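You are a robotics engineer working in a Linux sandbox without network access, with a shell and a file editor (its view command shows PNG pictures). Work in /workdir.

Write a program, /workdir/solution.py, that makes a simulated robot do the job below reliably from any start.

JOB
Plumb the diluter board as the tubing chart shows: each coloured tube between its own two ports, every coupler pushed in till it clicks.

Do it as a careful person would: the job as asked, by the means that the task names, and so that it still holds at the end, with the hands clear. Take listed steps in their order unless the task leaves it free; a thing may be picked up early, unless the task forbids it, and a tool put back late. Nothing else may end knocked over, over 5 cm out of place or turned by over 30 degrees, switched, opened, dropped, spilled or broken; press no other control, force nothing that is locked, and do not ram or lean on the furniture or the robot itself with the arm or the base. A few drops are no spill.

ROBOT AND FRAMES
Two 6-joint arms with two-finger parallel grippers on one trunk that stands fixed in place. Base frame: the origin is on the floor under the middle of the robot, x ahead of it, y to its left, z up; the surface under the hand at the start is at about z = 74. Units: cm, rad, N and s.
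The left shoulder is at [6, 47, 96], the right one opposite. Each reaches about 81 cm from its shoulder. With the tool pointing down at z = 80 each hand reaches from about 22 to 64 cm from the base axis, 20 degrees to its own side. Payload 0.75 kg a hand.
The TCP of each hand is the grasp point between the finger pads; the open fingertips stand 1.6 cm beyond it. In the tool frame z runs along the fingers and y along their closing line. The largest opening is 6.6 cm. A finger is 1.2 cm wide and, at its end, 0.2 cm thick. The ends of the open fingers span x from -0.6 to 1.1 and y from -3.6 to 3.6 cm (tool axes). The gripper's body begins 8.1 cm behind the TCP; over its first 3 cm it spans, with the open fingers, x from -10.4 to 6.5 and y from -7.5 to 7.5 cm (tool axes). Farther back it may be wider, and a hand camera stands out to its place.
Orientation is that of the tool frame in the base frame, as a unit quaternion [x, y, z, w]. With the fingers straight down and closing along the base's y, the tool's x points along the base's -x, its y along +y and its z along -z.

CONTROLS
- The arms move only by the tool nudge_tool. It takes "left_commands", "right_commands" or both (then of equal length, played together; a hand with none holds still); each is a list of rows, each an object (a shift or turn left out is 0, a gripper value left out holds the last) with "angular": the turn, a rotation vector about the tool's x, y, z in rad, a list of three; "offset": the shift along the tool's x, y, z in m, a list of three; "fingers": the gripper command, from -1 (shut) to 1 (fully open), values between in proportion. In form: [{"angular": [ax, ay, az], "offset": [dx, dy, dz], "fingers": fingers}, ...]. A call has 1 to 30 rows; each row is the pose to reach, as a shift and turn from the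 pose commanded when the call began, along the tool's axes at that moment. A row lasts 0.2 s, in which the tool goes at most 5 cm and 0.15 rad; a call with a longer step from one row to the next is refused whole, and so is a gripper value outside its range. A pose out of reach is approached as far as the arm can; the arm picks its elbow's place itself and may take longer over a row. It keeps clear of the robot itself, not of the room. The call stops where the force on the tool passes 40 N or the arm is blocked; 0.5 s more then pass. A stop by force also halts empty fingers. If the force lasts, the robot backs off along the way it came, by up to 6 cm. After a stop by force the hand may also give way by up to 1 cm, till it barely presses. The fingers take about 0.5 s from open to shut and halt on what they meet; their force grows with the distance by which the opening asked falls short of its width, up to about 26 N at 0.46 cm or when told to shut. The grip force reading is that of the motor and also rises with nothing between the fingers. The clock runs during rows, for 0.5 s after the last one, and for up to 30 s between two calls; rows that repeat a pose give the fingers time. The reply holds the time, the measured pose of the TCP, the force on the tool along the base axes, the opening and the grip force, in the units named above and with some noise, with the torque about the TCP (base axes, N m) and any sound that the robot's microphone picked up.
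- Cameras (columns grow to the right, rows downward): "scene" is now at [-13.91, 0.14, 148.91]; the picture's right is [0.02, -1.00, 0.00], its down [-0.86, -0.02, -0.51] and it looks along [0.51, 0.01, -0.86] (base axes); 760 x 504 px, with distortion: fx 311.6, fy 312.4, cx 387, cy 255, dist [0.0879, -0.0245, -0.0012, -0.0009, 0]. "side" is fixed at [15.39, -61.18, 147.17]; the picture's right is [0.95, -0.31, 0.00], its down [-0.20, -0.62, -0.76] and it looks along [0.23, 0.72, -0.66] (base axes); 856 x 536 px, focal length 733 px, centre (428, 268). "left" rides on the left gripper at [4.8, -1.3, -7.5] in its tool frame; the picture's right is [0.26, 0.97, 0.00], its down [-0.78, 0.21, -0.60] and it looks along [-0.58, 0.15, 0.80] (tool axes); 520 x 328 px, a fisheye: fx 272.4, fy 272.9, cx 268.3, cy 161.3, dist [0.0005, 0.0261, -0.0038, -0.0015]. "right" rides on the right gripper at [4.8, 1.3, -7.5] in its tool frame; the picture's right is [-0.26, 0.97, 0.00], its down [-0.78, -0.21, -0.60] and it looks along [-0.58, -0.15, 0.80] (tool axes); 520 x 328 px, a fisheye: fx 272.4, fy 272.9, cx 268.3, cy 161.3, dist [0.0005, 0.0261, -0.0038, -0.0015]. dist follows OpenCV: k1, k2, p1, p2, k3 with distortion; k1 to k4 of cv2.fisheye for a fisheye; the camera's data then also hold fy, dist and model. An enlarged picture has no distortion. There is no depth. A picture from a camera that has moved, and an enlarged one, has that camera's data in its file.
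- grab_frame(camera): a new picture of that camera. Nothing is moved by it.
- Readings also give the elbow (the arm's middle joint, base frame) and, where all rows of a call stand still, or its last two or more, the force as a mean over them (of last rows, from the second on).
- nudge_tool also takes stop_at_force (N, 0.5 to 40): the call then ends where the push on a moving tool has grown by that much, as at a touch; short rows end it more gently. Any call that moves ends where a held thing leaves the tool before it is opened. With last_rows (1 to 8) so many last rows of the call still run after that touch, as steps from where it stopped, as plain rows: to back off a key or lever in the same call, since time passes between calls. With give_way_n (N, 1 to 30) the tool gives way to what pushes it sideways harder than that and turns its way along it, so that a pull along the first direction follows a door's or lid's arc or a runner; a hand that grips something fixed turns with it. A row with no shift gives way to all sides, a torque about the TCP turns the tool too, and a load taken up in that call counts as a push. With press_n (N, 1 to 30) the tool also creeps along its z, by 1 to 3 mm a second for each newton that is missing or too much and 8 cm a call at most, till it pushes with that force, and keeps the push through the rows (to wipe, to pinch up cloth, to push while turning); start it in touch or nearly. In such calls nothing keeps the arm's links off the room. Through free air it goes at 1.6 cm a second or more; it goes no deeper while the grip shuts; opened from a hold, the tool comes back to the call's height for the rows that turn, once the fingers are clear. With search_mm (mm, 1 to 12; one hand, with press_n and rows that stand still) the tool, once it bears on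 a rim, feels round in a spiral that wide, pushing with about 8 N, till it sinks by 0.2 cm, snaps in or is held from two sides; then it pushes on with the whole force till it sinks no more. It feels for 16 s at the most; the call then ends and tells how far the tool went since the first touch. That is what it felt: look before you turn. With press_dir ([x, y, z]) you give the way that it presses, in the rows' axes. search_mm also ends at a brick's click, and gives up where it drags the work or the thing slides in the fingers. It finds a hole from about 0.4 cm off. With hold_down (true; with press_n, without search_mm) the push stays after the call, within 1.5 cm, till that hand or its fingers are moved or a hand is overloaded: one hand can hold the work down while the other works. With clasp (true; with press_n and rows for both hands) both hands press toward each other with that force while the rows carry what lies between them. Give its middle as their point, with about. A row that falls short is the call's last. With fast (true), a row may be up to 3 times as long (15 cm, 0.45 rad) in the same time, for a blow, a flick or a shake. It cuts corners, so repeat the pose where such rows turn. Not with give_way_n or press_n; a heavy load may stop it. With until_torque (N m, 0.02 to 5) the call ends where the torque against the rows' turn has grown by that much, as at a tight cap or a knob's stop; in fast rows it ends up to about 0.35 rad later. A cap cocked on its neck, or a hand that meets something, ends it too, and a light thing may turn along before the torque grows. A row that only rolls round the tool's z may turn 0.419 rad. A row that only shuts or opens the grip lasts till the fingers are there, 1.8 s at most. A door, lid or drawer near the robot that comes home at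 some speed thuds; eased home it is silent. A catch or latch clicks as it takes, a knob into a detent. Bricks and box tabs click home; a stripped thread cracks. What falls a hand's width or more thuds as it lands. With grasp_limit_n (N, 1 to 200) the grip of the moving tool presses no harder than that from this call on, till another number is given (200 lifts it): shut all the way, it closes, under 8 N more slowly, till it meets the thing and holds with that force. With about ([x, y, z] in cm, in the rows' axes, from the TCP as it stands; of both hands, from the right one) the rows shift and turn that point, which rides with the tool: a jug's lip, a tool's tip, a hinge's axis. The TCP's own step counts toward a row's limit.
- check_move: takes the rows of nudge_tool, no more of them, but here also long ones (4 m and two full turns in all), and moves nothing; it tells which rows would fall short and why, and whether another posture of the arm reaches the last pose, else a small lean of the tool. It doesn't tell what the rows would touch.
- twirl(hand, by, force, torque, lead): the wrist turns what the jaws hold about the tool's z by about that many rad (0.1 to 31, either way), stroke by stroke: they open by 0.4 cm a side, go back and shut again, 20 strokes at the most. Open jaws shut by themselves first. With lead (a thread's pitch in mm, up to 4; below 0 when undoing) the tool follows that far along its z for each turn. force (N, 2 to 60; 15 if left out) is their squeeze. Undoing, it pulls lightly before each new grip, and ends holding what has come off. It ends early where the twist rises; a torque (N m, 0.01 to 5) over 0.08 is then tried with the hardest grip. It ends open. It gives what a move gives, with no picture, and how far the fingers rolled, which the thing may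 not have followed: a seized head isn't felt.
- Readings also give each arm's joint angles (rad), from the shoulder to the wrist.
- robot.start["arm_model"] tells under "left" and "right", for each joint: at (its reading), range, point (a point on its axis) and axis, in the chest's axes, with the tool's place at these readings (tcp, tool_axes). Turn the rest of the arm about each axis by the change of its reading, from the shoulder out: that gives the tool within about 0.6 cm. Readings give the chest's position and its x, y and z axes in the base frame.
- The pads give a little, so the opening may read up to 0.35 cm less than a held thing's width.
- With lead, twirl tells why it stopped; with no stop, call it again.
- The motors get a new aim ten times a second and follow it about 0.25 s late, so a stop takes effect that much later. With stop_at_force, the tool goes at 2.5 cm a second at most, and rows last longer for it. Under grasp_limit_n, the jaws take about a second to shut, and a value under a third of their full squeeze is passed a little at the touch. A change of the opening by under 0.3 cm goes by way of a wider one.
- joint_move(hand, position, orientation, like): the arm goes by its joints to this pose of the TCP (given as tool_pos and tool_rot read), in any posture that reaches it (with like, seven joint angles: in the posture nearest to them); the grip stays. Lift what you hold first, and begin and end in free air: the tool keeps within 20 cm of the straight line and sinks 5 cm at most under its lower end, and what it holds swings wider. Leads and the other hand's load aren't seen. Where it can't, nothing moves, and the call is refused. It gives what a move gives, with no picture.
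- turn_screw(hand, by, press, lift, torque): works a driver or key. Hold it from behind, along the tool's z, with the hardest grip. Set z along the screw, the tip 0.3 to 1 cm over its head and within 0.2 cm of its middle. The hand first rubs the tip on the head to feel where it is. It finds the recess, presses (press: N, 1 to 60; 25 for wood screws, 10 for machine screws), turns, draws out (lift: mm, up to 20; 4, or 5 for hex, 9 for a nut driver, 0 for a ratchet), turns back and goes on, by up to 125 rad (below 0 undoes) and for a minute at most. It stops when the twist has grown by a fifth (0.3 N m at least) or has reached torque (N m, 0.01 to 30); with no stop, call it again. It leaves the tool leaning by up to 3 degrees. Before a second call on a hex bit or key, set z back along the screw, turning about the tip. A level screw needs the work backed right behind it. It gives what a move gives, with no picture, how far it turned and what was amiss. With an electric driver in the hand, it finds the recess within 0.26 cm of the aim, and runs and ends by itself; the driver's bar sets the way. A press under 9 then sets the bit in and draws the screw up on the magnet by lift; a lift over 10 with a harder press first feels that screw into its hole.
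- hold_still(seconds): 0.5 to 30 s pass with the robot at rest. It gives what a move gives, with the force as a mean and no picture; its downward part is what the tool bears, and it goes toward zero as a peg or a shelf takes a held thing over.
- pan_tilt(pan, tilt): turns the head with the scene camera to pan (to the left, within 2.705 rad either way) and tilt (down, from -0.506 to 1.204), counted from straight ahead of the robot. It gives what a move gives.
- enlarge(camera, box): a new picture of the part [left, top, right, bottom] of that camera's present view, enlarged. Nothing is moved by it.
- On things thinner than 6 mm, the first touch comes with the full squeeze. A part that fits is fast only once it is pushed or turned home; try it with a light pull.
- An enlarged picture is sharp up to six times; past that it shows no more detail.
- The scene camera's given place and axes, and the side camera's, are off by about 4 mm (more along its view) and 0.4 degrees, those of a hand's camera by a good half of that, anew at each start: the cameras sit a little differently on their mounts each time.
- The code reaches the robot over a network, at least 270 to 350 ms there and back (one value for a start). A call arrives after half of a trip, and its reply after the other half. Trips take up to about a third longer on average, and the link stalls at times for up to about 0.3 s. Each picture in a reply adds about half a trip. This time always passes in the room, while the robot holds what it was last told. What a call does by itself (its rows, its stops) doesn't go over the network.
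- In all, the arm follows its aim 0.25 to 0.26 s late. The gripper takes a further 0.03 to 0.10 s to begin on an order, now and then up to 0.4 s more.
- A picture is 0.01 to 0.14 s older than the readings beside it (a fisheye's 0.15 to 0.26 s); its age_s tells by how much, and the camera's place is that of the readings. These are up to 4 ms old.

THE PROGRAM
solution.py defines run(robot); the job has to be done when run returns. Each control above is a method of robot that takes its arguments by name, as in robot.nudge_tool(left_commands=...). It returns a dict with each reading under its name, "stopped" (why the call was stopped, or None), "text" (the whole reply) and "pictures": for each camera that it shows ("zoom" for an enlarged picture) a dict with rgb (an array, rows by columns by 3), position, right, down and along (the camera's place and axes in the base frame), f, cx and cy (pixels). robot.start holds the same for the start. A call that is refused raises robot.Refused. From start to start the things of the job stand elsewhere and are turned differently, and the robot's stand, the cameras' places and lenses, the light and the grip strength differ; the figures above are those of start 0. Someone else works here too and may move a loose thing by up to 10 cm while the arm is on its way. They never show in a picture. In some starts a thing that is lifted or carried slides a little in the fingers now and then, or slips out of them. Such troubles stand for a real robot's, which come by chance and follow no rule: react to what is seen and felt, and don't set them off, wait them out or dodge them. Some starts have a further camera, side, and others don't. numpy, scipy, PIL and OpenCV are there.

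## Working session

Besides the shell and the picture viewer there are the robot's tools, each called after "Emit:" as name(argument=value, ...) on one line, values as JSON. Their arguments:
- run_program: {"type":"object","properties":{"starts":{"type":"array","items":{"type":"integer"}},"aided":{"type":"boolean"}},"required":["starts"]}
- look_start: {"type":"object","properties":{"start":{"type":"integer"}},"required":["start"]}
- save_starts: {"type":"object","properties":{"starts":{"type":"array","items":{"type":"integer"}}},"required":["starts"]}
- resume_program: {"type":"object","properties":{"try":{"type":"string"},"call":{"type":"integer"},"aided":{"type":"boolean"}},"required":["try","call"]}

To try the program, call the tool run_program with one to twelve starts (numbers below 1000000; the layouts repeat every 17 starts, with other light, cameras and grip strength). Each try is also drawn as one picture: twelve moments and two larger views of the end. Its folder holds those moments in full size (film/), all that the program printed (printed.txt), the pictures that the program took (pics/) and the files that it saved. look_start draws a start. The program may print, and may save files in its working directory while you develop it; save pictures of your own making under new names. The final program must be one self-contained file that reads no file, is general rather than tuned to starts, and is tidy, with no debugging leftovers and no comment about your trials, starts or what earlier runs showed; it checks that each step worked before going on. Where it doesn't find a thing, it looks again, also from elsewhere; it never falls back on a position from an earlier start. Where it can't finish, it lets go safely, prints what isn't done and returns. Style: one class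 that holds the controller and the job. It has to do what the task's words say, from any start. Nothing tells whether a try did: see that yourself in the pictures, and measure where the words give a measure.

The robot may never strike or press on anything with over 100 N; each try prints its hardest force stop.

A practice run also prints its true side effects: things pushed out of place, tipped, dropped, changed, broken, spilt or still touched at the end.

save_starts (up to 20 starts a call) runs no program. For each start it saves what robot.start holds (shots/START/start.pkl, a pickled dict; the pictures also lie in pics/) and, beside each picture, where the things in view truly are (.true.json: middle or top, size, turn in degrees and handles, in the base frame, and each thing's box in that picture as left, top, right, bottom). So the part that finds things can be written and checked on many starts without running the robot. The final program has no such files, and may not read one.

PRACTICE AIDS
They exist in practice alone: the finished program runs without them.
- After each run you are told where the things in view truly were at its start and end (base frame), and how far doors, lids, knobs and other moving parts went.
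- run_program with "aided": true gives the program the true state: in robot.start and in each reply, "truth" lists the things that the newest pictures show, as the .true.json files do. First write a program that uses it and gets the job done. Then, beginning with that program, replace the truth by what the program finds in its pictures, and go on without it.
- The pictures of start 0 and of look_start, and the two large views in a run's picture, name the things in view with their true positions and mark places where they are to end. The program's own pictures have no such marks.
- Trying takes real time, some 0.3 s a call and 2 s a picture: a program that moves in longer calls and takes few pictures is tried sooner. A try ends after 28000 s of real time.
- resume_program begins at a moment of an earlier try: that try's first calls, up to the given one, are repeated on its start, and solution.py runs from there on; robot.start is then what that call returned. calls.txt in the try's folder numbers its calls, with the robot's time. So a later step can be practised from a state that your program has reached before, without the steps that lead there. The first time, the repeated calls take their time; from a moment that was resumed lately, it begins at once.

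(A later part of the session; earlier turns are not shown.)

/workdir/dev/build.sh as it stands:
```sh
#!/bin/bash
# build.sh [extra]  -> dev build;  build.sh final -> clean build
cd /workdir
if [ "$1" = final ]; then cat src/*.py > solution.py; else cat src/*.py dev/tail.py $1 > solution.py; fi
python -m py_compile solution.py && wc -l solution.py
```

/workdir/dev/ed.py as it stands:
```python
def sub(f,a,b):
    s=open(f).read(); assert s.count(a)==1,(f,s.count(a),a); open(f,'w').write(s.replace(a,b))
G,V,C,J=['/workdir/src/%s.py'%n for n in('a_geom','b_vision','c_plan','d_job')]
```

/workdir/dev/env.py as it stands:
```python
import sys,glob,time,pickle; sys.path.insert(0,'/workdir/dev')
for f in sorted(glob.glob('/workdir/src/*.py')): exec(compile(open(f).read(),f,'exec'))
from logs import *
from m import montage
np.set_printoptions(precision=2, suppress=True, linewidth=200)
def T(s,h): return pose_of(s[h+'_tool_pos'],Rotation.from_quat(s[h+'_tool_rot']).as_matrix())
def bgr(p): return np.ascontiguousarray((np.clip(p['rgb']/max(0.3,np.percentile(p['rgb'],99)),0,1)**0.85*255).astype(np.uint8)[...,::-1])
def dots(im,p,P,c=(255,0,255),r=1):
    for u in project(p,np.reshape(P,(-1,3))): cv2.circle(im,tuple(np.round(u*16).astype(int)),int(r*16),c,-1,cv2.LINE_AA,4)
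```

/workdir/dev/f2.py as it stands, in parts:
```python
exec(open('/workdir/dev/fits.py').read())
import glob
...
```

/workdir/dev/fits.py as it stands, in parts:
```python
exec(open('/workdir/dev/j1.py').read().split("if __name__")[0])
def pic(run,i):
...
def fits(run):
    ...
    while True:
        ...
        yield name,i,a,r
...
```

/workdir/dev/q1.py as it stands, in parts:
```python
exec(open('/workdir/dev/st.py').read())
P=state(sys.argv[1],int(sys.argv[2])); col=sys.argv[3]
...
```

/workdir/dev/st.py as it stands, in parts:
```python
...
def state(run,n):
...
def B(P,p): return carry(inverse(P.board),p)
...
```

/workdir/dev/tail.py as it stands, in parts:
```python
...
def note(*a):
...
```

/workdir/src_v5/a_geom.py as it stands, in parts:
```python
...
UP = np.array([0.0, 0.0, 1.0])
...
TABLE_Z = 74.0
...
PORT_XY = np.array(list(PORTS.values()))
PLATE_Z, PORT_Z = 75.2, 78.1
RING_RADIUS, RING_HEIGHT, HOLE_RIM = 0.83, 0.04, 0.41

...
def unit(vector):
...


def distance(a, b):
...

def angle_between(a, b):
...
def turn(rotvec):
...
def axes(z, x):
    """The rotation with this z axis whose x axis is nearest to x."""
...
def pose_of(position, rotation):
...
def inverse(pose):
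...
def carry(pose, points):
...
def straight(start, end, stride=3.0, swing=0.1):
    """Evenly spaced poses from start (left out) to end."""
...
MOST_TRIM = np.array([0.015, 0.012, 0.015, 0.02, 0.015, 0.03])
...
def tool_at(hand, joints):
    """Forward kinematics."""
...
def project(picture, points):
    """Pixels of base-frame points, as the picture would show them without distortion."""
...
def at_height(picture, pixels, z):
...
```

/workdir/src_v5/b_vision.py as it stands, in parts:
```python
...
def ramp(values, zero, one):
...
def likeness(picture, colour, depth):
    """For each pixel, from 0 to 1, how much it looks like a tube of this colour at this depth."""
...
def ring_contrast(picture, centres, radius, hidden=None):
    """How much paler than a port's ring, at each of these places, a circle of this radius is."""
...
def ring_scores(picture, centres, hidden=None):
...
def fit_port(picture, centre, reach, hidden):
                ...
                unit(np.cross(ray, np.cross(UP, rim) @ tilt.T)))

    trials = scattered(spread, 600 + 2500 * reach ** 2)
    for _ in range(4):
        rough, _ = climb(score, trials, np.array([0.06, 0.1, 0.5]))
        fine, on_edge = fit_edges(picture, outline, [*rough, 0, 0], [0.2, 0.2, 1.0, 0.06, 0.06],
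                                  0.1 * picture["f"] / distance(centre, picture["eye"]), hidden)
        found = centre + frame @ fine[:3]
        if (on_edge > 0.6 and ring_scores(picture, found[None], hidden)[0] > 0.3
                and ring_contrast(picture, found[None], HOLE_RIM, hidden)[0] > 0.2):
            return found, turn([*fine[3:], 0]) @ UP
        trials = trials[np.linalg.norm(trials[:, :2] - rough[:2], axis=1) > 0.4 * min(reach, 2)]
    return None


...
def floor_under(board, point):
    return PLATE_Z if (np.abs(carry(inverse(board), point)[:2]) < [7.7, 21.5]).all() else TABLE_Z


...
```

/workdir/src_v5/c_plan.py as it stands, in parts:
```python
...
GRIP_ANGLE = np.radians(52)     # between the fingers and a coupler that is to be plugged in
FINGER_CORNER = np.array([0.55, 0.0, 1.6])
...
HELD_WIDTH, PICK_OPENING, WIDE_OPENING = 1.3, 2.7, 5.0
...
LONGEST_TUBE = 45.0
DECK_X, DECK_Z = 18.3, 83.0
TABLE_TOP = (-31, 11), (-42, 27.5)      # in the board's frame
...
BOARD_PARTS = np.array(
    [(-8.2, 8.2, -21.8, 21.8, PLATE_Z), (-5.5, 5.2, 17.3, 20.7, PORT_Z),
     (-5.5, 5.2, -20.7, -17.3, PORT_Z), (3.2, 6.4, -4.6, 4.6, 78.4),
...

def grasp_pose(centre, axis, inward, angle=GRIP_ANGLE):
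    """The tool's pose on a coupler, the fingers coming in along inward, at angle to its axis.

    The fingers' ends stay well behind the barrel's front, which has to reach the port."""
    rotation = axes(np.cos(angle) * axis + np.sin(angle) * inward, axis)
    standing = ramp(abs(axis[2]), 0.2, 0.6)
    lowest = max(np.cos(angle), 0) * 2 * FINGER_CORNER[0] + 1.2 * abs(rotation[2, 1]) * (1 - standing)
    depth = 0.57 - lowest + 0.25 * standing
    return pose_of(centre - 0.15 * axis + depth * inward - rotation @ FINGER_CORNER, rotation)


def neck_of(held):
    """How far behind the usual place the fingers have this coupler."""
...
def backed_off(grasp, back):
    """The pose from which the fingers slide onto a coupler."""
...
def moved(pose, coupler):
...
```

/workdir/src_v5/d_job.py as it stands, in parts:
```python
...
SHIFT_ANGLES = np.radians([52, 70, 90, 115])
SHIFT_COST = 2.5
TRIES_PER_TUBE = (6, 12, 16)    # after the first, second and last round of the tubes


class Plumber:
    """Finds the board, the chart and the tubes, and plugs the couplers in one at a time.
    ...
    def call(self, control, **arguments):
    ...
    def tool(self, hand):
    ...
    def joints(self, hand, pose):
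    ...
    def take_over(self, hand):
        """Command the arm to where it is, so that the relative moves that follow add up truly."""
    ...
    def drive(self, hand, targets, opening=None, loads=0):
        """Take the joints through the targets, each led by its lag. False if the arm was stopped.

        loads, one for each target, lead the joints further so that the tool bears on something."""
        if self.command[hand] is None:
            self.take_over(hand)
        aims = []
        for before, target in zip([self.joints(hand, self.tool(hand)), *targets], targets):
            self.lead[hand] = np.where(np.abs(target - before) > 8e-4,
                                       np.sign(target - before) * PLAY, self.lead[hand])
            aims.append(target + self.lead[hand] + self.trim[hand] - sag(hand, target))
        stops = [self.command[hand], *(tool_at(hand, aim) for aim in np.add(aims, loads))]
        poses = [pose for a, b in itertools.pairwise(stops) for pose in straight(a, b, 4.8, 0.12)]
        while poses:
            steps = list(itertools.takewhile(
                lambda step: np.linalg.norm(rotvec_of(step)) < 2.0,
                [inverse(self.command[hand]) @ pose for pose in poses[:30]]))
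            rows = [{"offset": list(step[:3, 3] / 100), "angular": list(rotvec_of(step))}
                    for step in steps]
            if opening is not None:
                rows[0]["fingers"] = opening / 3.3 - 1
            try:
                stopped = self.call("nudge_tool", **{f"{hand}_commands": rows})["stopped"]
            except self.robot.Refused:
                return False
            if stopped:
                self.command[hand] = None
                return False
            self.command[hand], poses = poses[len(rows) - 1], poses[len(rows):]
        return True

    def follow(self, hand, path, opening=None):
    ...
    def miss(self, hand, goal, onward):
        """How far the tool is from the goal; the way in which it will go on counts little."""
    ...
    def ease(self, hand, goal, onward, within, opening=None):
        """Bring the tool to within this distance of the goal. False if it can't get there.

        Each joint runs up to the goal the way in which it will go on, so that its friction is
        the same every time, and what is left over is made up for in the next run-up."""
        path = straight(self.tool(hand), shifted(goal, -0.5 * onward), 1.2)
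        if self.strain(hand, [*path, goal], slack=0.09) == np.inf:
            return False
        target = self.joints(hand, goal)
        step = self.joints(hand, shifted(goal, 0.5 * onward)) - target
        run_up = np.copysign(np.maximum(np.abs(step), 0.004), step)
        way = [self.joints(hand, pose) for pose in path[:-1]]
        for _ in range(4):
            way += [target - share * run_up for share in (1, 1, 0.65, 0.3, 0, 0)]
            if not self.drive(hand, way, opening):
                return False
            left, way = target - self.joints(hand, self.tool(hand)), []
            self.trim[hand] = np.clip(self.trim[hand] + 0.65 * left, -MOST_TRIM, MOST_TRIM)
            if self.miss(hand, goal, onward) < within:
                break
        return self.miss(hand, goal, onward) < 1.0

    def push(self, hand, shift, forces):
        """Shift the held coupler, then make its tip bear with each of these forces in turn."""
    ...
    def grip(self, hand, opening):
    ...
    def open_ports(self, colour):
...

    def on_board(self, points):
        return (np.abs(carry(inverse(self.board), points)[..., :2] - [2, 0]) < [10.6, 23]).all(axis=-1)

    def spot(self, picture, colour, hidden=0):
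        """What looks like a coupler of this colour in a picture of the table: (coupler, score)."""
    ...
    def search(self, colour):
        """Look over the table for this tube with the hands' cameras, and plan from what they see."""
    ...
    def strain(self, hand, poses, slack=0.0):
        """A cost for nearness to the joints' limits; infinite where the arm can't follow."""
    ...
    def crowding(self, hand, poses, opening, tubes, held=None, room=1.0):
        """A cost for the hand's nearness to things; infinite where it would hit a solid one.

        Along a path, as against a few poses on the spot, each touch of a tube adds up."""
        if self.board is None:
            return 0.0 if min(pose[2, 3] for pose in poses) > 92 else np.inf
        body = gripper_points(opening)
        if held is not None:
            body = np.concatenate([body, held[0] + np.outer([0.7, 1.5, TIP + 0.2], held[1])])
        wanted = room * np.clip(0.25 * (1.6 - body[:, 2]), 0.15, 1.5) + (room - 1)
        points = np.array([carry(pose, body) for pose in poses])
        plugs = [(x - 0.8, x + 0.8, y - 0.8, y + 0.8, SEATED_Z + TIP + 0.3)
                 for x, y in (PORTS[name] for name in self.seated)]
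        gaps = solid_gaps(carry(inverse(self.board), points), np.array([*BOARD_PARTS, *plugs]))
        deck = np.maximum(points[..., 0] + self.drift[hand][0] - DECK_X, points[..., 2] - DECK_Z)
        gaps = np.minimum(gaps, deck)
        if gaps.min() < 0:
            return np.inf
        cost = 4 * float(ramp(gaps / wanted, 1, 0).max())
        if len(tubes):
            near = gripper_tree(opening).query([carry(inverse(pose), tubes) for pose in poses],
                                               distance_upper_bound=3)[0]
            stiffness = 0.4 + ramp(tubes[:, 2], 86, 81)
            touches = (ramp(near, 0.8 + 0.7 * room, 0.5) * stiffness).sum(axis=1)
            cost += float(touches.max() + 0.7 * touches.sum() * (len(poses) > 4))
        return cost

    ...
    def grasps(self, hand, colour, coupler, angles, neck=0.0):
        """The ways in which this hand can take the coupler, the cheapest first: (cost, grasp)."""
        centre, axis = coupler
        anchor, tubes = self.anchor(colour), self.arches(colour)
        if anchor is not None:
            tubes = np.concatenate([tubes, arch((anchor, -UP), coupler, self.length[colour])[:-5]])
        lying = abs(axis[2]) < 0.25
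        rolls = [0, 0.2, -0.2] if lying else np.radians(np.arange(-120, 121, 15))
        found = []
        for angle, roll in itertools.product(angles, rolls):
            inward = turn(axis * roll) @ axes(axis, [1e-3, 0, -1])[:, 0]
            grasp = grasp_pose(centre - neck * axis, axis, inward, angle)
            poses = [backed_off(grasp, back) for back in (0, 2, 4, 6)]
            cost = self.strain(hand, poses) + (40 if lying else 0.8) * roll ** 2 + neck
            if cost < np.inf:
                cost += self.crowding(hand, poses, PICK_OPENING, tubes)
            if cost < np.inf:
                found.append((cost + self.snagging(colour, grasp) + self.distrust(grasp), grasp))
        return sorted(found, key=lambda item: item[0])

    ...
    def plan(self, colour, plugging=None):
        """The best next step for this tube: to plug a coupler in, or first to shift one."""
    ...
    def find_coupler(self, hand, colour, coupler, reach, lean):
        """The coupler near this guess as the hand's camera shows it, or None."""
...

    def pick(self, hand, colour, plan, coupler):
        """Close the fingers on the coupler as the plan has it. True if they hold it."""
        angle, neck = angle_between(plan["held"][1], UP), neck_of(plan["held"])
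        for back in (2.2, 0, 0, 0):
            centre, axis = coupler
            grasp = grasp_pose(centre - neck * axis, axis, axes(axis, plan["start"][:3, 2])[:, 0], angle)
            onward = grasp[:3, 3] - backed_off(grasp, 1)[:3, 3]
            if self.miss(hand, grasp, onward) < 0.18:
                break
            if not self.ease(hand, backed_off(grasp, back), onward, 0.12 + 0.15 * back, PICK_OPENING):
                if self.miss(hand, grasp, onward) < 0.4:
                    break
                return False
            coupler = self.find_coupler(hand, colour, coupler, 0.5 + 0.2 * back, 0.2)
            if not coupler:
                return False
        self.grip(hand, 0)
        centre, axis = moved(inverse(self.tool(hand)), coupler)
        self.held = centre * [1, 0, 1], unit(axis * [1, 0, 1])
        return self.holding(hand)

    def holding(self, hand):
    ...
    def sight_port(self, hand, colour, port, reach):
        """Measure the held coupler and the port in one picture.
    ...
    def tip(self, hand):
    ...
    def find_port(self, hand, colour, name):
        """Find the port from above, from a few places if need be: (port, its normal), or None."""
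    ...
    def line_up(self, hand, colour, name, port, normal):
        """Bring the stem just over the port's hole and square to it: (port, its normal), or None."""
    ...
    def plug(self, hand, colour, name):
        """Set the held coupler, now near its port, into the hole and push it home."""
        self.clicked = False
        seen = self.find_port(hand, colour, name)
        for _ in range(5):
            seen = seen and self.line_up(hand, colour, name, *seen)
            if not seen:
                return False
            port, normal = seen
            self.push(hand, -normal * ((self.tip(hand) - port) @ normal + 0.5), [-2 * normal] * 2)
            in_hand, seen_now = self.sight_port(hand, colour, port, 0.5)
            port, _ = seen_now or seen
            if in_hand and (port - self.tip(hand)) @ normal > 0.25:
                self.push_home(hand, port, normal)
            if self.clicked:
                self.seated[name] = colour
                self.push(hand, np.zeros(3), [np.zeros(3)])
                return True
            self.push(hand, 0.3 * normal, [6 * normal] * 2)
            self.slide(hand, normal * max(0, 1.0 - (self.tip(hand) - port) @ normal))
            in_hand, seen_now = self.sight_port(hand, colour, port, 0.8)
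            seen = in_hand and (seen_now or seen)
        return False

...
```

View /workdir/view/a.png

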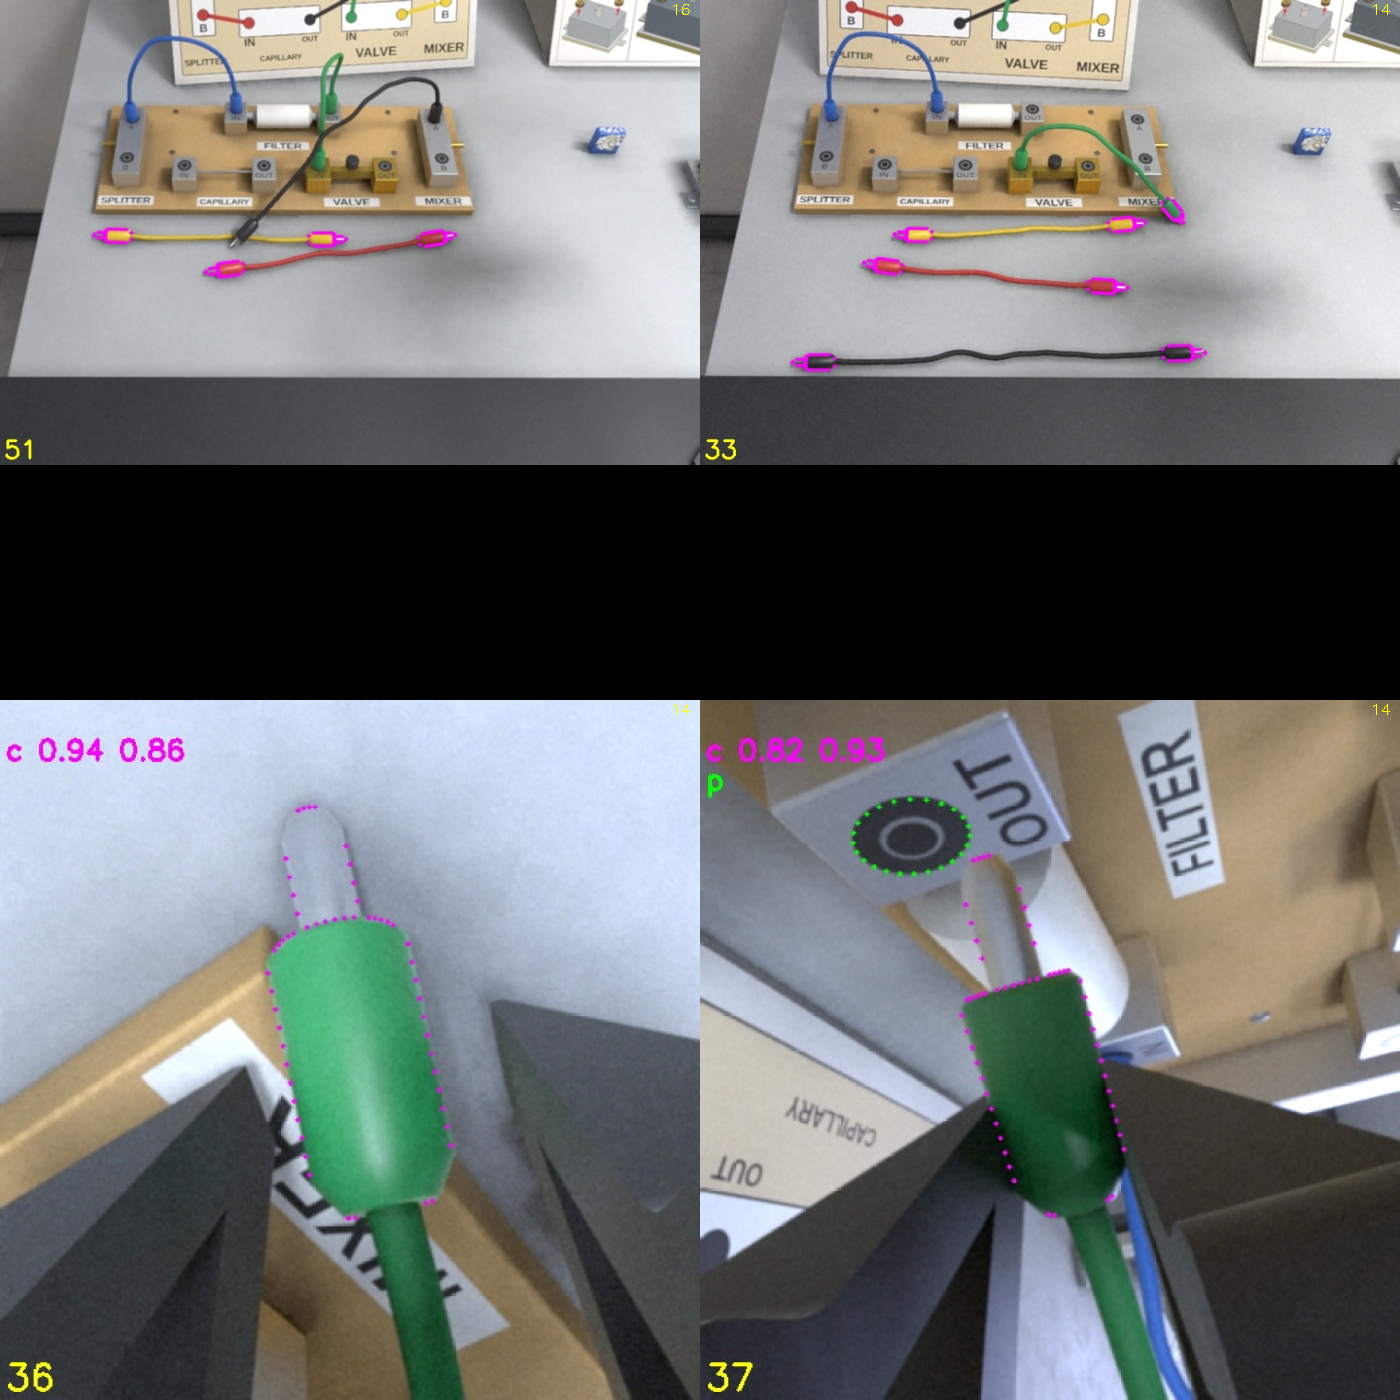

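```bash
cd /workdir && cat dev/st.py; cat > dev/q2.py <<'E'
exec(open('/workdir/dev/fits.py').read()); exec(open('/workdir/dev/st.py').read())
run,n,i,col=sys.argv[1],int(sys.argv[2]),int(sys.argv[3]),sys.argv[4]
P=state(run,n); p=pic(run,i)
for (c,a),m in P.spot(p,col): print(B(P,c),c,a,round(m,2),project(p,c))
print([t['centre'] for t in p['truth'] if t['name']==col+' coupler'])
like=likeness(p,col,distance(at_height(p,np.array(p['shade'].shape[::-1])/2,76),p['eye']))
im=(np.clip(p['rgb'],0,1)*255).astype(np.uint8)[...,::-1]
cv2.imwrite('/workdir/view/a.png',cv2.resize(np.vstack([im,np.repeat((like*255).astype(np.uint8)[...,None],3,2)]),None,fx=1.6,fy=1.6,interpolation=cv2.INTER_CUBIC))
E
python dev/q2.py 019_start16 174 51 black
```

```text
exec(open('/workdir/dev/env.py').read())
def state(run,n):
    d='/workdir/runs/%s/'%run; P=Plumber.__new__(Plumber); f=open(d+'states.pkl','rb')
    while True:
        k,st=pickle.load(f)
        if k==n: break
    P.lenses=pickle.load(open(d+'lenses.pkl','rb'))
    class R: start=dict(st['readings'],pictures=P.lenses)
    P.__init__(R()); P.__dict__.update(st); return P
def B(P,p): return carry(inverse(P.board),p)
def show(P,o):
    if o['cost']==np.inf: return 'NOPLAN'
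    b=lambda p:'%.0f,%.0f'%tuple(B(P,carry(p,o['held'][0]))[:2])
    return '%.1f %s a%.0f %s>%s h%.0f'%(o['cost'],o['hand'][0],np.degrees(angle_between(o['held'][1],UP)),b(o['start']),o['port'] or b(o['final']),np.degrees(heading_of(o['final'][:3,2])))
[-11.55   4.26  75.29] [37.85  0.75 75.29] [-0.71  0.35 -0.61] 0.23 [269.57 248.94]
[ 2.26 -3.82 77.2 ] [51.65 -7.32 77.2 ] [ 0.29  0.08 -0.95] 0.09 [340.6  138.97]
[-5.86 -1.58 77.23] [43.54 -5.08 77.23] [ 0.24  0.11 -0.97] 0.22 [323.62 195.01]
[ 3.8  -6.55 76.73] [ 53.2  -10.05  76.73] [ 0.49  0.48 -0.73] 0.07 [363.2  131.68]
[ 2.27  3.63 77.15] [51.67  0.13 77.15] [ 0.31 -0.2  -0.93] -0.13 [275.63 139.16]
[-6.17  4.47 77.25] [43.23  0.97 77.25] [ 0.21  0.03 -0.98] -0.02 [267.74 197.12]
[-6.43 -9.29 76.92] [ 42.97 -12.79  76.92] [ 0.49  0.3  -0.82] -0.21 [395.02 200.94]
[  8.34 -10.42  75.72] [ 57.73 -13.92  75.72] [ 0.45  0.36 -0.82] -0.2 [392.04 109.33]
[ 1.9   0.29 76.68] [51.3  -3.21 76.68] [ 0.4   0.59 -0.7 ] -0.15 [304.7 144.3]
[  0.64 -38.31  75.38] [ 50.04 -41.81  75.38] [ 0.27 -0.7  -0.66] -0.06 [640.29 160.  ]
[[38.6, 0.9, 75.4], [54.2, -23.0, 78.7]]
```

View /workdir/view/a.png

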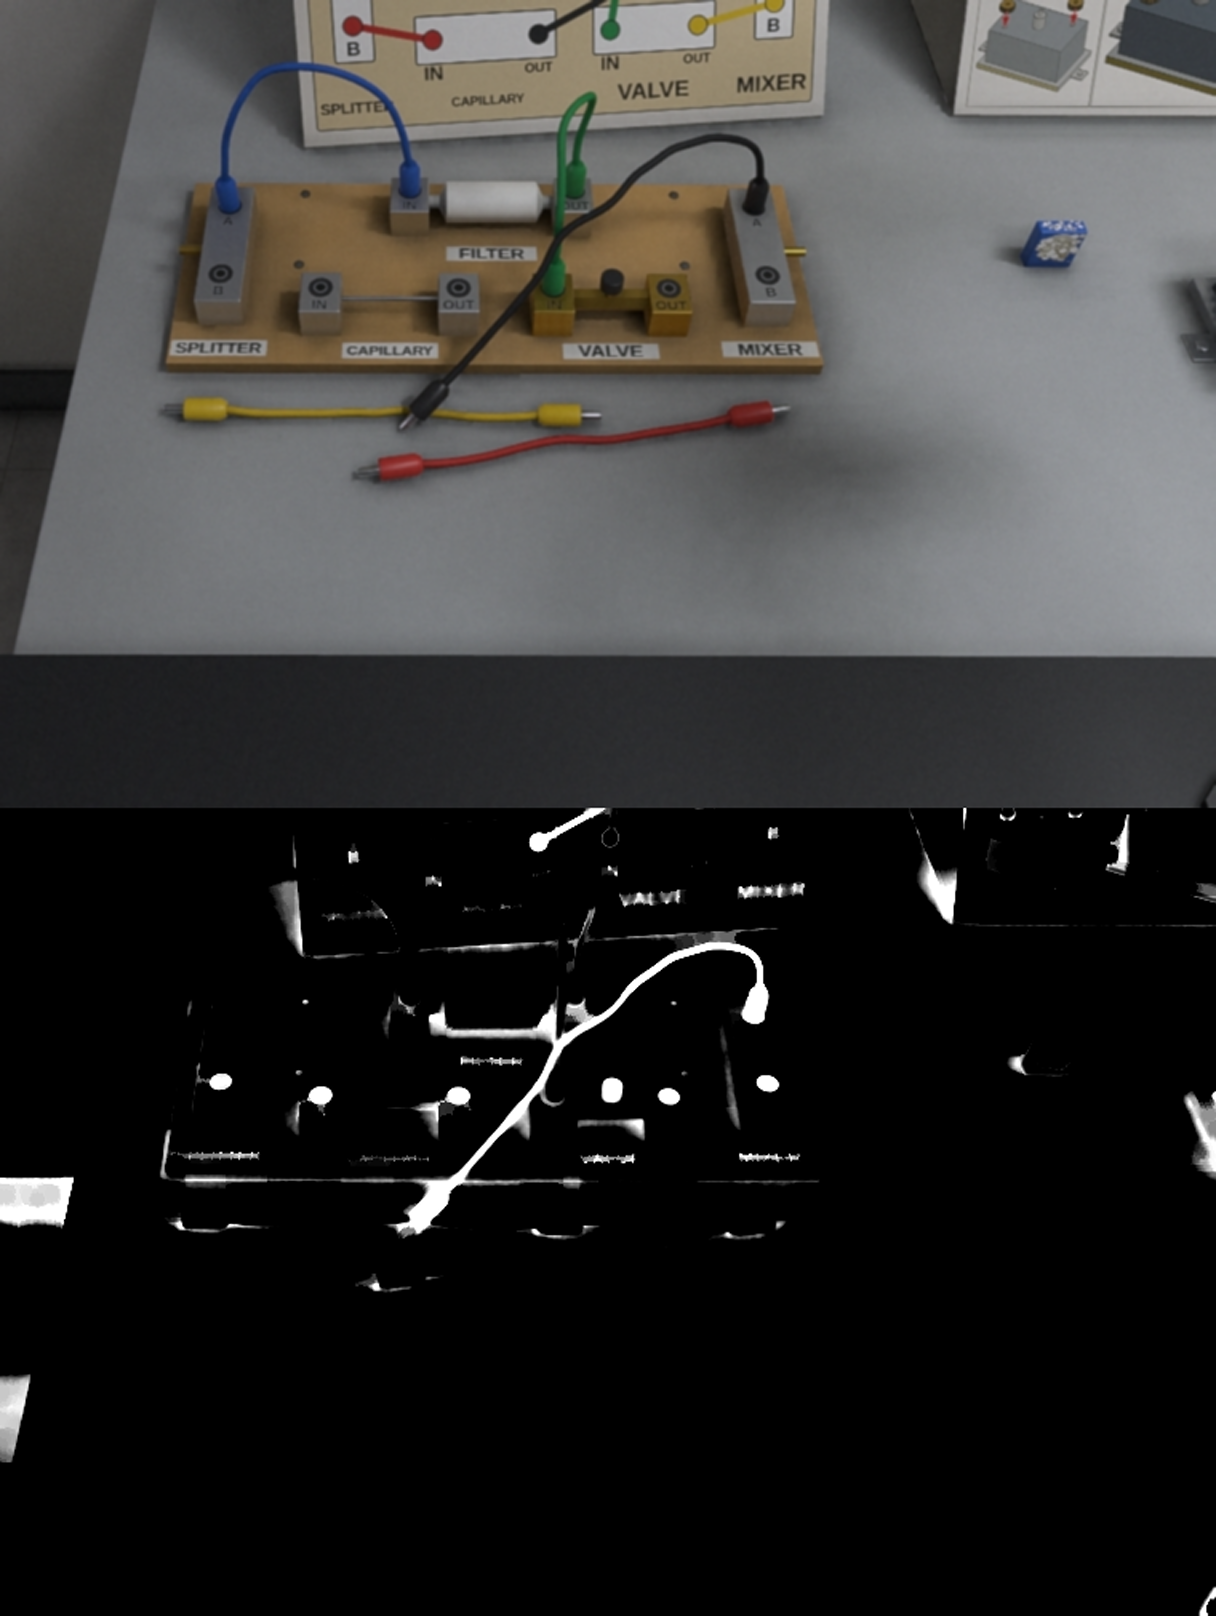

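```bash
cd /workdir && cat > /tmp/e.py <<'E'
exec(open('/workdir/dev/ed.py').read())
sub(V,'''        if (on_edge > 0.6 and ring_scores(picture, found[None], hidden)[0] > 0.3
                and ring_contrast(picture, found[None], HOLE_RIM, hidden)[0] > 0.2):
''','''        bright_rim = ring_contrast(picture, found[None], HOLE_RIM, hidden)[0]
        dark_ring = ring_scores(picture, found[None], hidden)[0]
        if bright_rim > 0.08 and 2 * on_edge + dark_ring + bright_rim > 2.4:
''')
sub(G,'''PLATE_Z, PORT_Z = 75.2, 78.1
''','''PLATE_X, PLATE_Y, PLATE_Z, PORT_Z = 8.5, 22.5, 75.1, 78.1
''')
sub(V,'''    return PLATE_Z if (np.abs(carry(inverse(board), point)[:2]) < [7.7, 21.5]).all() else TABLE_Z
''','''    x, y, _ = carry(inverse(board), point)
    return PLATE_Z if abs(x) < PLATE_X - 0.3 and abs(y) < PLATE_Y - 0.3 else TABLE_Z
''')
sub(C,'''    [(-8.2, 8.2, -21.8, 21.8, PLATE_Z), (-5.5''','''    [(-PLATE_X, PLATE_X, -PLATE_Y, PLATE_Y, PLATE_Z), (-5.5''')
sub(C,'DECK_X, DECK_Z = 18.3, 83.0','DECK_X, DECK_Z = 17.7, 84.1     # the arms keep out of what is behind and below this edge')
sub(J,'''        deck = np.maximum(points[..., 0] + self.drift[hand][0] - DECK_X, points[..., 2] - DECK_Z)
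        gaps = np.minimum(gaps, deck)
        if gaps.min() < 0:
            return np.inf
        cost = 4 * float(ramp(gaps / wanted, 1, 0).max())
''','''        deck = ((points + self.drift[hand])[..., ::2] - [DECK_X, DECK_Z]).max(axis=-1).min()
        if gaps.min() < 0 or deck < -1:
            return np.inf
        cost = 4 * float(ramp(gaps / wanted, 1, 0).max() + 2 * ramp(deck, room, -1))
''')
sub(J,'''        if self.command[hand] is None:
            self.take_over(hand)
        aims = []
''','''        aims = []
''')
sub(J,'''        stops = [self.command[hand], *(tool_at(hand, aim) for aim in np.add(aims, loads))]
        poses = [pose for a, b in itertools.pairwise(stops) for pose in straight(a, b, 4.8, 0.12)]
        while poses:
''','''        poses = [tool_at(hand, aim) for aim in np.add(aims, loads)]
        while poses:
            if self.command[hand] is None:
                self.take_over(hand)
            poses = [pose for start, end in itertools.pairwise([self.command[hand], *poses])
                     for pose in straight(start, end, 4.8, 0.12)]
''')
sub(J,'''                stopped = self.call("nudge_tool", **{f"{hand}_commands": rows})["stopped"]
            except self.robot.Refused:
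                return False
            if stopped:
                self.command[hand] = None
                return False
            self.command[hand], poses = poses[len(rows) - 1], poses[len(rows):]
        return True
''','''                reply = self.call("nudge_tool", **{f"{hand}_commands": rows})
            except self.robot.Refused:
                return False
            self.command[hand], poses = poses[len(rows) - 1], poses[len(rows):]
            if reply["stopped"] or "out of reach" in reply["text"]:
                self.command[hand] = None
            if reply["stopped"]:
                return False
        return True
''')
sub(J,'''            left, way = target - self.joints(hand, self.tool(hand)), []
            self.trim[hand] = np.clip(self.trim[hand] + 0.65 * left, -MOST_TRIM, MOST_TRIM)
''','''            if self.readings[f"{hand}_contact_force"][2] > BLOCKED_FORCE or self.command[hand] is None:
                break
            left, way = target - self.joints(hand, self.tool(hand)), []
            self.trim[hand] = np.clip(self.trim[hand] + 0.65 * left, -MOST_TRIM, MOST_TRIM)
''')
sub(J,'''SHIFT_COST = 2.5
''','''SHIFT_COST = 2.5
BLOCKED_FORCE = 12.0            # N, upward on a hand that has landed on something
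''')
# grasps: aside
sub(J,'''        rolls = [0, 0.2, -0.2] if lying else np.radians(np.arange(-120, 121, 15))
        found = []
        for angle, roll in itertools.product(angles, rolls):
            inward = turn(axis * roll) @ axes(axis, [1e-3, 0, -1])[:, 0]
            grasp = grasp_pose(centre - neck * axis, axis, inward, angle)
            poses = [backed_off(grasp, back) for back in (0, 2, 4, 6)]
            cost = self.strain(hand, poses) + (40 if lying else 0.8) * roll ** 2 + neck
''','''        rolls = [0, 0.2, -0.2, 0.4, -0.4] if lying else np.radians(np.arange(-120, 121, 15))
        spare = (0.85 if neck else 0.45) * np.array([0, 1, -1])
        asides = spare if lying and self.on_board(centre, margin=3) else [0]
        found = []
        for angle, roll, aside in itertools.product(angles, rolls, asides):
            inward = turn(axis * roll) @ axes(axis, [1e-3, 0, -1])[:, 0]
            grasp = grasp_pose(centre - neck * axis, axis, inward, angle, aside)
            poses = [backed_off(grasp, back) for back in (0, 2, 4, 6)]
            cost = self.strain(hand, poses) + (40 if lying else 0.8) * roll ** 2 + neck + abs(aside)
''')
sub(J,'''    def on_board(self, points):
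        return (np.abs(carry(inverse(self.board), points)[..., :2] - [2, 0]) < [10.6, 23]).all(axis=-1)
''','''    def on_board(self, points, margin=0.2):
        """Whether these points are over the board, or behind it."""
        x, y, _ = np.moveaxis(carry(inverse(self.board), points), -1, 0)
        return (x > -PLATE_X - margin) & (np.abs(y) < PLATE_Y + margin)
''')
sub(C,'''def grasp_pose(centre, axis, inward, angle=GRIP_ANGLE):
    """The tool's pose on a coupler, the fingers coming in along inward, at angle to its axis.

    The fingers' ends stay well behind the barrel's front, which has to reach the port."""
''','''def grasp_pose(centre, axis, inward, angle, aside):
    """The tool's pose on a coupler, the fingers coming in along inward, at angle to its axis.

    The coupler lies aside from the middle between the fingers. Their ends stay well behind the
    barrel's front, which has to reach the port."""
''')
sub(C,'''    return pose_of(centre - 0.15 * axis + depth * inward - rotation @ FINGER_CORNER, rotation)
''','''    corner = centre - 0.15 * axis + depth * inward - aside * rotation[:, 1]
    return pose_of(corner - rotation @ FINGER_CORNER, rotation)
''')
sub(J,'''    def pick(self, hand, colour, plan, coupler):
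        """Close the fingers on the coupler as the plan has it. True if they hold it."""
        angle, neck = angle_between(plan["held"][1], UP), neck_of(plan["held"])
        for back in (2.2, 0, 0, 0):
            centre, axis = coupler
            grasp = grasp_pose(centre - neck * axis, axis, axes(axis, plan["start"][:3, 2])[:, 0], angle)
            onward = grasp[:3, 3] - backed_off(grasp, 1)[:3, 3]
            if self.miss(hand, grasp, onward) < 0.18:
                break
            if not self.ease(hand, backed_off(grasp, back), onward, 0.12 + 0.15 * back, PICK_OPENING):
                if self.miss(hand, grasp, onward) < 0.4:
                    break
                return False
            coupler = self.find_coupler(hand, colour, coupler, 0.5 + 0.2 * back, 0.2)
            if not coupler:
                return False
        self.grip(hand, 0)
        centre, axis = moved(inverse(self.tool(hand)), coupler)
        self.held = centre * [1, 0, 1], unit(axis * [1, 0, 1])
        return self.holding(hand)
''','''    def straddle(self, hand, colour, plan, coupler, beyond):
        """Set the open fingers round the coupler, taking it to be farther than it looks by beyond.

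        Returns the coupler as last seen, or None."""
        held = plan["held"]
        for back in (2.2, 0, 0, 0):
            centre, axis = self.farther(hand, coupler, beyond)
            grasp = grasp_pose(centre - neck_of(held) * axis, axis,
                               axes(axis, plan["start"][:3, 2])[:, 0],
                               angle_between(held[1], UP), held[0][1])
            onward = grasp[:3, 3] - backed_off(grasp, 1)[:3, 3]
            if self.miss(hand, grasp, onward) < 0.18:
                break
            if not self.ease(hand, backed_off(grasp, back), onward, 0.12 + 0.15 * back, PICK_OPENING):
                return coupler if self.miss(hand, grasp, onward) < 0.4 else None
            coupler = self.find_coupler(hand, colour, coupler, 0.5 + 0.2 * back, 0.2)
            if not coupler:
                break
        return coupler

    def farther(self, hand, coupler, beyond):
        eye = (self.tool(hand) @ self.mount[hand])[:3, 3]
        return coupler[0] + beyond * unit(coupler[0] - eye), coupler[1]

    def pick(self, hand, colour, plan, coupler):
        """Close the fingers on the coupler as the plan has it. True if they hold it.

        A dark coupler's shadow can make it look too near, so a second try reaches farther."""
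        for beyond in (0, 1.0):
            coupler = self.straddle(hand, colour, plan, coupler, beyond)
            if not coupler:
                break
            self.grip(hand, 0)
            centre, axis = moved(inverse(self.tool(hand)), self.farther(hand, coupler, beyond))
            self.held = centre * [1, 0, 1], unit(axis * [1, 0, 1])
            if self.holding(hand):
                return True
            self.grip(hand, PICK_OPENING)
        return False
''')
sub(J,'''        seen = self.find_port(hand, colour, name)
        for _ in range(5):
            seen = seen and self.line_up(hand, colour, name, *seen)
            if not seen:
                return False
            port, normal = seen
            self.push(hand, -normal * ((self.tip(hand) - port) @ normal + 0.5), [-2 * normal] * 2)
            in_hand, seen_now = self.sight_port(hand, colour, port, 0.5)
            port, _ = seen_now or seen
''','''        seen, veer = self.find_port(hand, colour, name), np.zeros(3)
        for _ in range(5):
            seen = seen and self.line_up(hand, colour, name, *seen)
            if not seen:
                return False
            port, normal = seen
            self.push(hand, -normal * ((self.tip(hand) - port) @ normal + 0.5) - veer, [-2 * normal] * 2)
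            in_hand, seen_now = self.sight_port(hand, colour, port, 0.5)
            port, _ = seen_now or seen
            veer += np.clip(0.4 * np.cross(normal, np.cross(self.tip(hand) - port, normal)), -0.15, 0.15)
''')
E
python /tmp/e.py && dev/build.sh && cat dev/p1.py dev/env.py
```

```text
1767 solution.py
exec(open('/workdir/dev/env.py').read())
import json
CH={'blue': ['splitter A', 'filter in'], 'green': ['filter out', 'valve in'], 'red': ['splitter B', 'capillary in'], 'yellow': ['mixer B', 'valve out'], 'black': ['mixer A', 'capillary out']}
class R: pass
import os
OFF=np.array(eval(os.environ.get('OFF','0,0,0')))
def make(i):
    r=R(); r.start=pickle.load(open(f'/workdir/shots/{i}/start.pkl','rb')); P=Plumber(r); P.chart=CH
    th=json.load(open(f'/workdir/shots/{i}/pics/000_scene.true.json'))['things']
    c=r.start['pictures']['scene']; K=np.array([[c['f'],0,c['cx']],[0,c.get('fy',c['f']),c['cy']],[0,0,1]])
    und=cv2.undistort(c['rgb'],K,np.array(c['dist'],float)); B,m=find_board(develop(dict(c,rgb=und),camera_pose(c)))
    P.board=board_pose([51.2 if B[0,3]<53.7 else 56.2,round((B[1,3]-1)/5)*5+1,0])
    for col in COLOURS:
        cs=[t for t in th if t['name']==col+' coupler']
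        if len(cs)<2: print('missing',i,col); continue
        a,b=[np.array(t['centre'])+OFF for t in cs]; P.loose[col]=[(a+[0,0,.05],unit(a-b)),(b+[0,0,.05],unit(b-a))]; P.length[col]=distance(a,b)
        P.lying[col]=np.linspace(a,b,80)-[0,0,0.2]
    return P
def short(n): return ''.join(w[0].upper() for w in n.split())
if __name__=='__main__':
  for i in ([int(a) for a in sys.argv[1:]] or range(17)):
    P=make(i); print('\n==',i,P.board[:2,3].round(),end=''); B=lambda p:'%.0f,%.0f'%tuple(carry(inverse(P.board),p)[:2])
    todo=[['blue'],['green'],['black'],['red','yellow']]
    for grp in todo:
      while grp:
        col=min(grp,key=lambda c:P.plan_plugging(c,P.loose[c])['cost']); grp.remove(col); out=[]; t0=time.time()
        for k in range(5):
            if not P.open_ports(col): break
            o=P.plan(col)
            if o['cost']==np.inf:
                out.append('NONE '+' '.join(B(c[0]) for c in P.loose[col]))
                for n in CH[col]: P.seated[n]=col
                break
            cp=moved(o['start'],o['held']); fin=moved(o['final'],o['held'])
            if o['port']:
                out.append('%.1f %s %s>%s h%.0f'%(o['cost'],o['hand'][0],B(cp[0]),short(o['port']),np.degrees(heading_of(o['final'][:3,2])))); P.seated[o['port']]=col; P.loose[col]=[o['other end']]
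            else:
                out.append('SHIFT %.1f %s a%.0f %s>%s'%(o['cost'],o['hand'][0],np.degrees(angle_between(o['held'][1],UP)),B(cp[0]),B(fin[0])))
                c=fin[0]-0.4*UP
                if P.anchor(col) is None: e=trailed(P.other_end(col,cp,P.loose[col]),[cp[0],c],P.length[col],1); P.loose[col]=[(c,fin[1]),(e,-fin[1])]
                else: P.loose[col]=[(c,fin[1])]
        P.lying[col]=np.zeros((0,3))
        print(' %s:'%col[:3],'|'.join(out).replace('SHIFT ','S'),end='',flush=True)
import sys,glob,time,pickle; sys.path.insert(0,'/workdir/dev')
for f in sorted(glob.glob('/workdir/src/*.py')): exec(compile(open(f).read(),f,'exec'))
from logs import *
from m import montage
np.set_printoptions(precision=2, suppress=True, linewidth=200)
def T(s,h): return pose_of(s[h+'_tool_pos'],Rotation.from_quat(s[h+'_tool_rot']).as_matrix())
def bgr(p): return np.ascontiguousarray((np.clip(p['rgb']/max(0.3,np.percentile(p['rgb'],99)),0,1)**0.85*255).astype(np.uint8)[...,::-1])
def dots(im,p,P,c=(255,0,255),r=1):
    for u in project(p,np.reshape(P,(-1,3))): cv2.circle(im,tuple(np.round(u*16).astype(int)),int(r*16),c,-1,cv2.LINE_AA,4)
```

```bash
cd /workdir && python - <<'E'
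import re,glob,numpy as np
for d in sorted(glob.glob('runs/016_*')+glob.glob('runs/019_*')):
    F=[];inl=False
    for l in open(d+'/trace.txt'):
        if '> line_up' in l: inl=True
        if '< line_up' in l: inl=False
        m=re.search(r'drive .* F \((.*)\)',l)
        if m and inl: F.append(int(m[1].split(',')[2]))
    print(d[5:],len(F),np.percentile(F,[5,50,95]),max(F),end=' | ')
E
OFF=0.2,0,0 python dev/p1.py 4 7 13 14 16 0 11 2>&1 | cut -c1-600
```

```text
016_start0 56 [1.   2.   3.25] 4 | 016_start12 61 [1. 2. 3.] 3 | 016_start3 75 [1. 2. 3.] 4 | 016_start5 43 [1.1 2.  3. ] 3 | 016_start7 171 [1.  2.  3.5] 6 | 016_start8 64 [1.15 2.   3.  ] 3 | 019_start11 96 [1. 2. 3.] 3 | 019_start13 113 [1. 2. 3.] 4 | 019_start14 50 [1. 2. 3.] 3 | 019_start15 67 [1. 2. 3.] 4 | 019_start16 45 [1. 2. 3.] 3 | 019_start2 57 [1. 2. 3.] 4 | 019_start4 107 [1. 2. 3.] 3 | 019_start7 64 [1. 2. 3.] 3 | 019_start9 56 [1.75 2.   3.  ] 3 | 
== 4 [51.  1.] blu: 10.6 r -20,-19>FI h70|1.6 l -15,8>SA h0 gre: 5.0 l -23,18>VI h-90|2.4 r -15,-18>FO h80 bla: S7.2 r a90 -28,-21>-15,-31|1.9 r -15,-31>MA h80|1.3 l -18,-7>CO h-10 red: S4.8 l a90 -16,6>-15,22|1.8 l -15,22>SB h-110|0.5 l -14,7>CI h20 yel: S7.8 r a115 -12,-5>-19,-31|1.9 r -19,-31>MB h100|0.4 r -14,-9>VO h-20
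== 7 [51.  1.] blu: 12.2 r -12,-29>FI h70|1.4 l -13,7>SA h0 gre: 6.4 l -12,23>VI h-90|3.5 r -21,-10>FO h80 bla: 4.9 r -27,-20>MA h80|0.6 l -14,-2>CO h-80 yel: 10.9 l -19,23>VO h-30|1.0 r -17,-18>MB h70 red: S5.6 l a90 -15,2>-19,22|1.7 l -19,22>SB h-110|0.5 l -14,7>CI h20
== 13 [51. -9.] blu: 6.4 r -25,-21>FI h90|1.3 l -14,9>SA h0 gre: 8.9 r -20,-3>VI h90|7.5 r -15,10>FO h80 bla: 1.8 r -17,-28>MA h90|0.7 r -18,-6>CO h0 red: S7.5 l a90 -16,12>-23,22|4.3 l -23,22>SB h-100|1.1 l -15,8>CI h0 yel: S6.1 r a90 -10,-14>-19,-18|2.2 r -19,-18>MB h90|0.4 r -14,-10>VO h-30
== 14 [51. -4.] blu: 6.6 r -23,-19>FI h80|1.1 l -14,9>SA h0 gre: 7.1 l -18,22>VI h-90|1.9 r -18,-16>FO h80 bla: 6.1 r -26,-20>MA h90|1.0 r -15,-2>CO h10 yel: 6.0 r -10,-16>MB h110|0.4 r -16,-9>VO h-30 red: S5.1 l a90 -16,12>-23,22|2.2 l -23,22>SB h-100|0.6 l -15,8>CI h10
== 16 [51. -4.] blu: 6.7 r -23,-25>FI h80|1.3 l -14,10>SA h0 gre: 6.8 l -22,20>VI h-90|1.8 r -16,-17>FO h80 bla: 5.2 r -27,-19>MA h90|1.1 r -14,-2>CO h10 red: S5.7 l a90 -17,7>-23,22|2.2 l -23,22>SB h-100|1.0 l -14,7>CI h10 yel: S5.7 r a90 -13,-5>-23,-18|2.0 r -23,-18>MB h100|0.4 r -14,-7>VO h-30
== 0 [51.  6.] blu: 2.9 l -23,13>SA h-90|1.2 l -14,10>FI h10 gre: 5.4 l -17,23>VI h-90|3.5 r -18,-16>FO h80 bla: 5.5 l -25,25>CO h-80|1.4 r -24,-13>MA h80 yel: S8.0 r a115 -11,-9>-15,-31|2.5 r -15,-31>MB h100|1.0 r -14,-8>VO h0 red: S5.1 l a90 -15,1>-19,18|2.1 l -19,18>SB h-110|0.4 l -15,8>CI h30
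== 11 [56.  1.] blu: S6.0 l a90 -24,4>-23,22|3.0 l -23,22>SA h-70|3.1 l -14,10>FI h0 gre: 8.2 l -21,14>VI h-80|3.7 r -18,-15>FO h70 bla: 4.8 r -18,-30>MA h70|1.8 l -12,1>CO h-80 yel: S10.8 r a115 -10,-9>-15,-31|2.0 r -15,-31>MB h90|0.6 r -14,-9>VO h-10 red: S5.6 l a115 -15,3>-15,22|2.5 l -15,22>SB h-90|0.6 l -14,7>CI h10
```

```bash
cd /workdir && cat > dev/drop.py <<'E'

# ---- dev: simulated drops
_D = {'rng': None, 'in': False, 'done': {}}
_deliver0, _follow0 = Plumber.deliver, Plumber.follow
def deliver(self, hand, colour, other):
    if _D['rng'] is None: _D['rng'] = np.random.default_rng(int(abs(self.board[0, 3] * 1e4)) + SEED)
    key = (colour, len(self.open_ports(colour)))
    _D['in'] = key not in _D['done'] and _D['rng'].random() < PDROP
    _D['done'][key] = 1
    try: return _deliver0(self, hand, colour, other)
    finally: _D['in'] = False
def follow(self, hand, path, opening=None):
    if _D['in']:
        _D['in'] = False
        k = max(2, int(len(path) * min(1, _D['rng'].uniform(0.25, 1.15))))
        _follow0(self, hand, path[:k])
        note('!! DROP at', '%.0f,%.0f,%.0f' % tuple(carry(inverse(self.board), carry(self.tool(hand), self.held[0]))), '%d/%d' % (k, len(path)))
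        self.grip(hand, 3.0); self.call('hold_still', seconds=1.0)
        self.held = (self.held[0] * 0 + FINGER_CORNER, self.held[1])
        return False
    return _follow0(self, hand, path, opening)
Plumber.deliver, Plumber.follow = deliver, follow
SEED, PDROP = 1, 0.35
E
dev/build.sh dev/drop.py
```

```text
1790 solution.py
```

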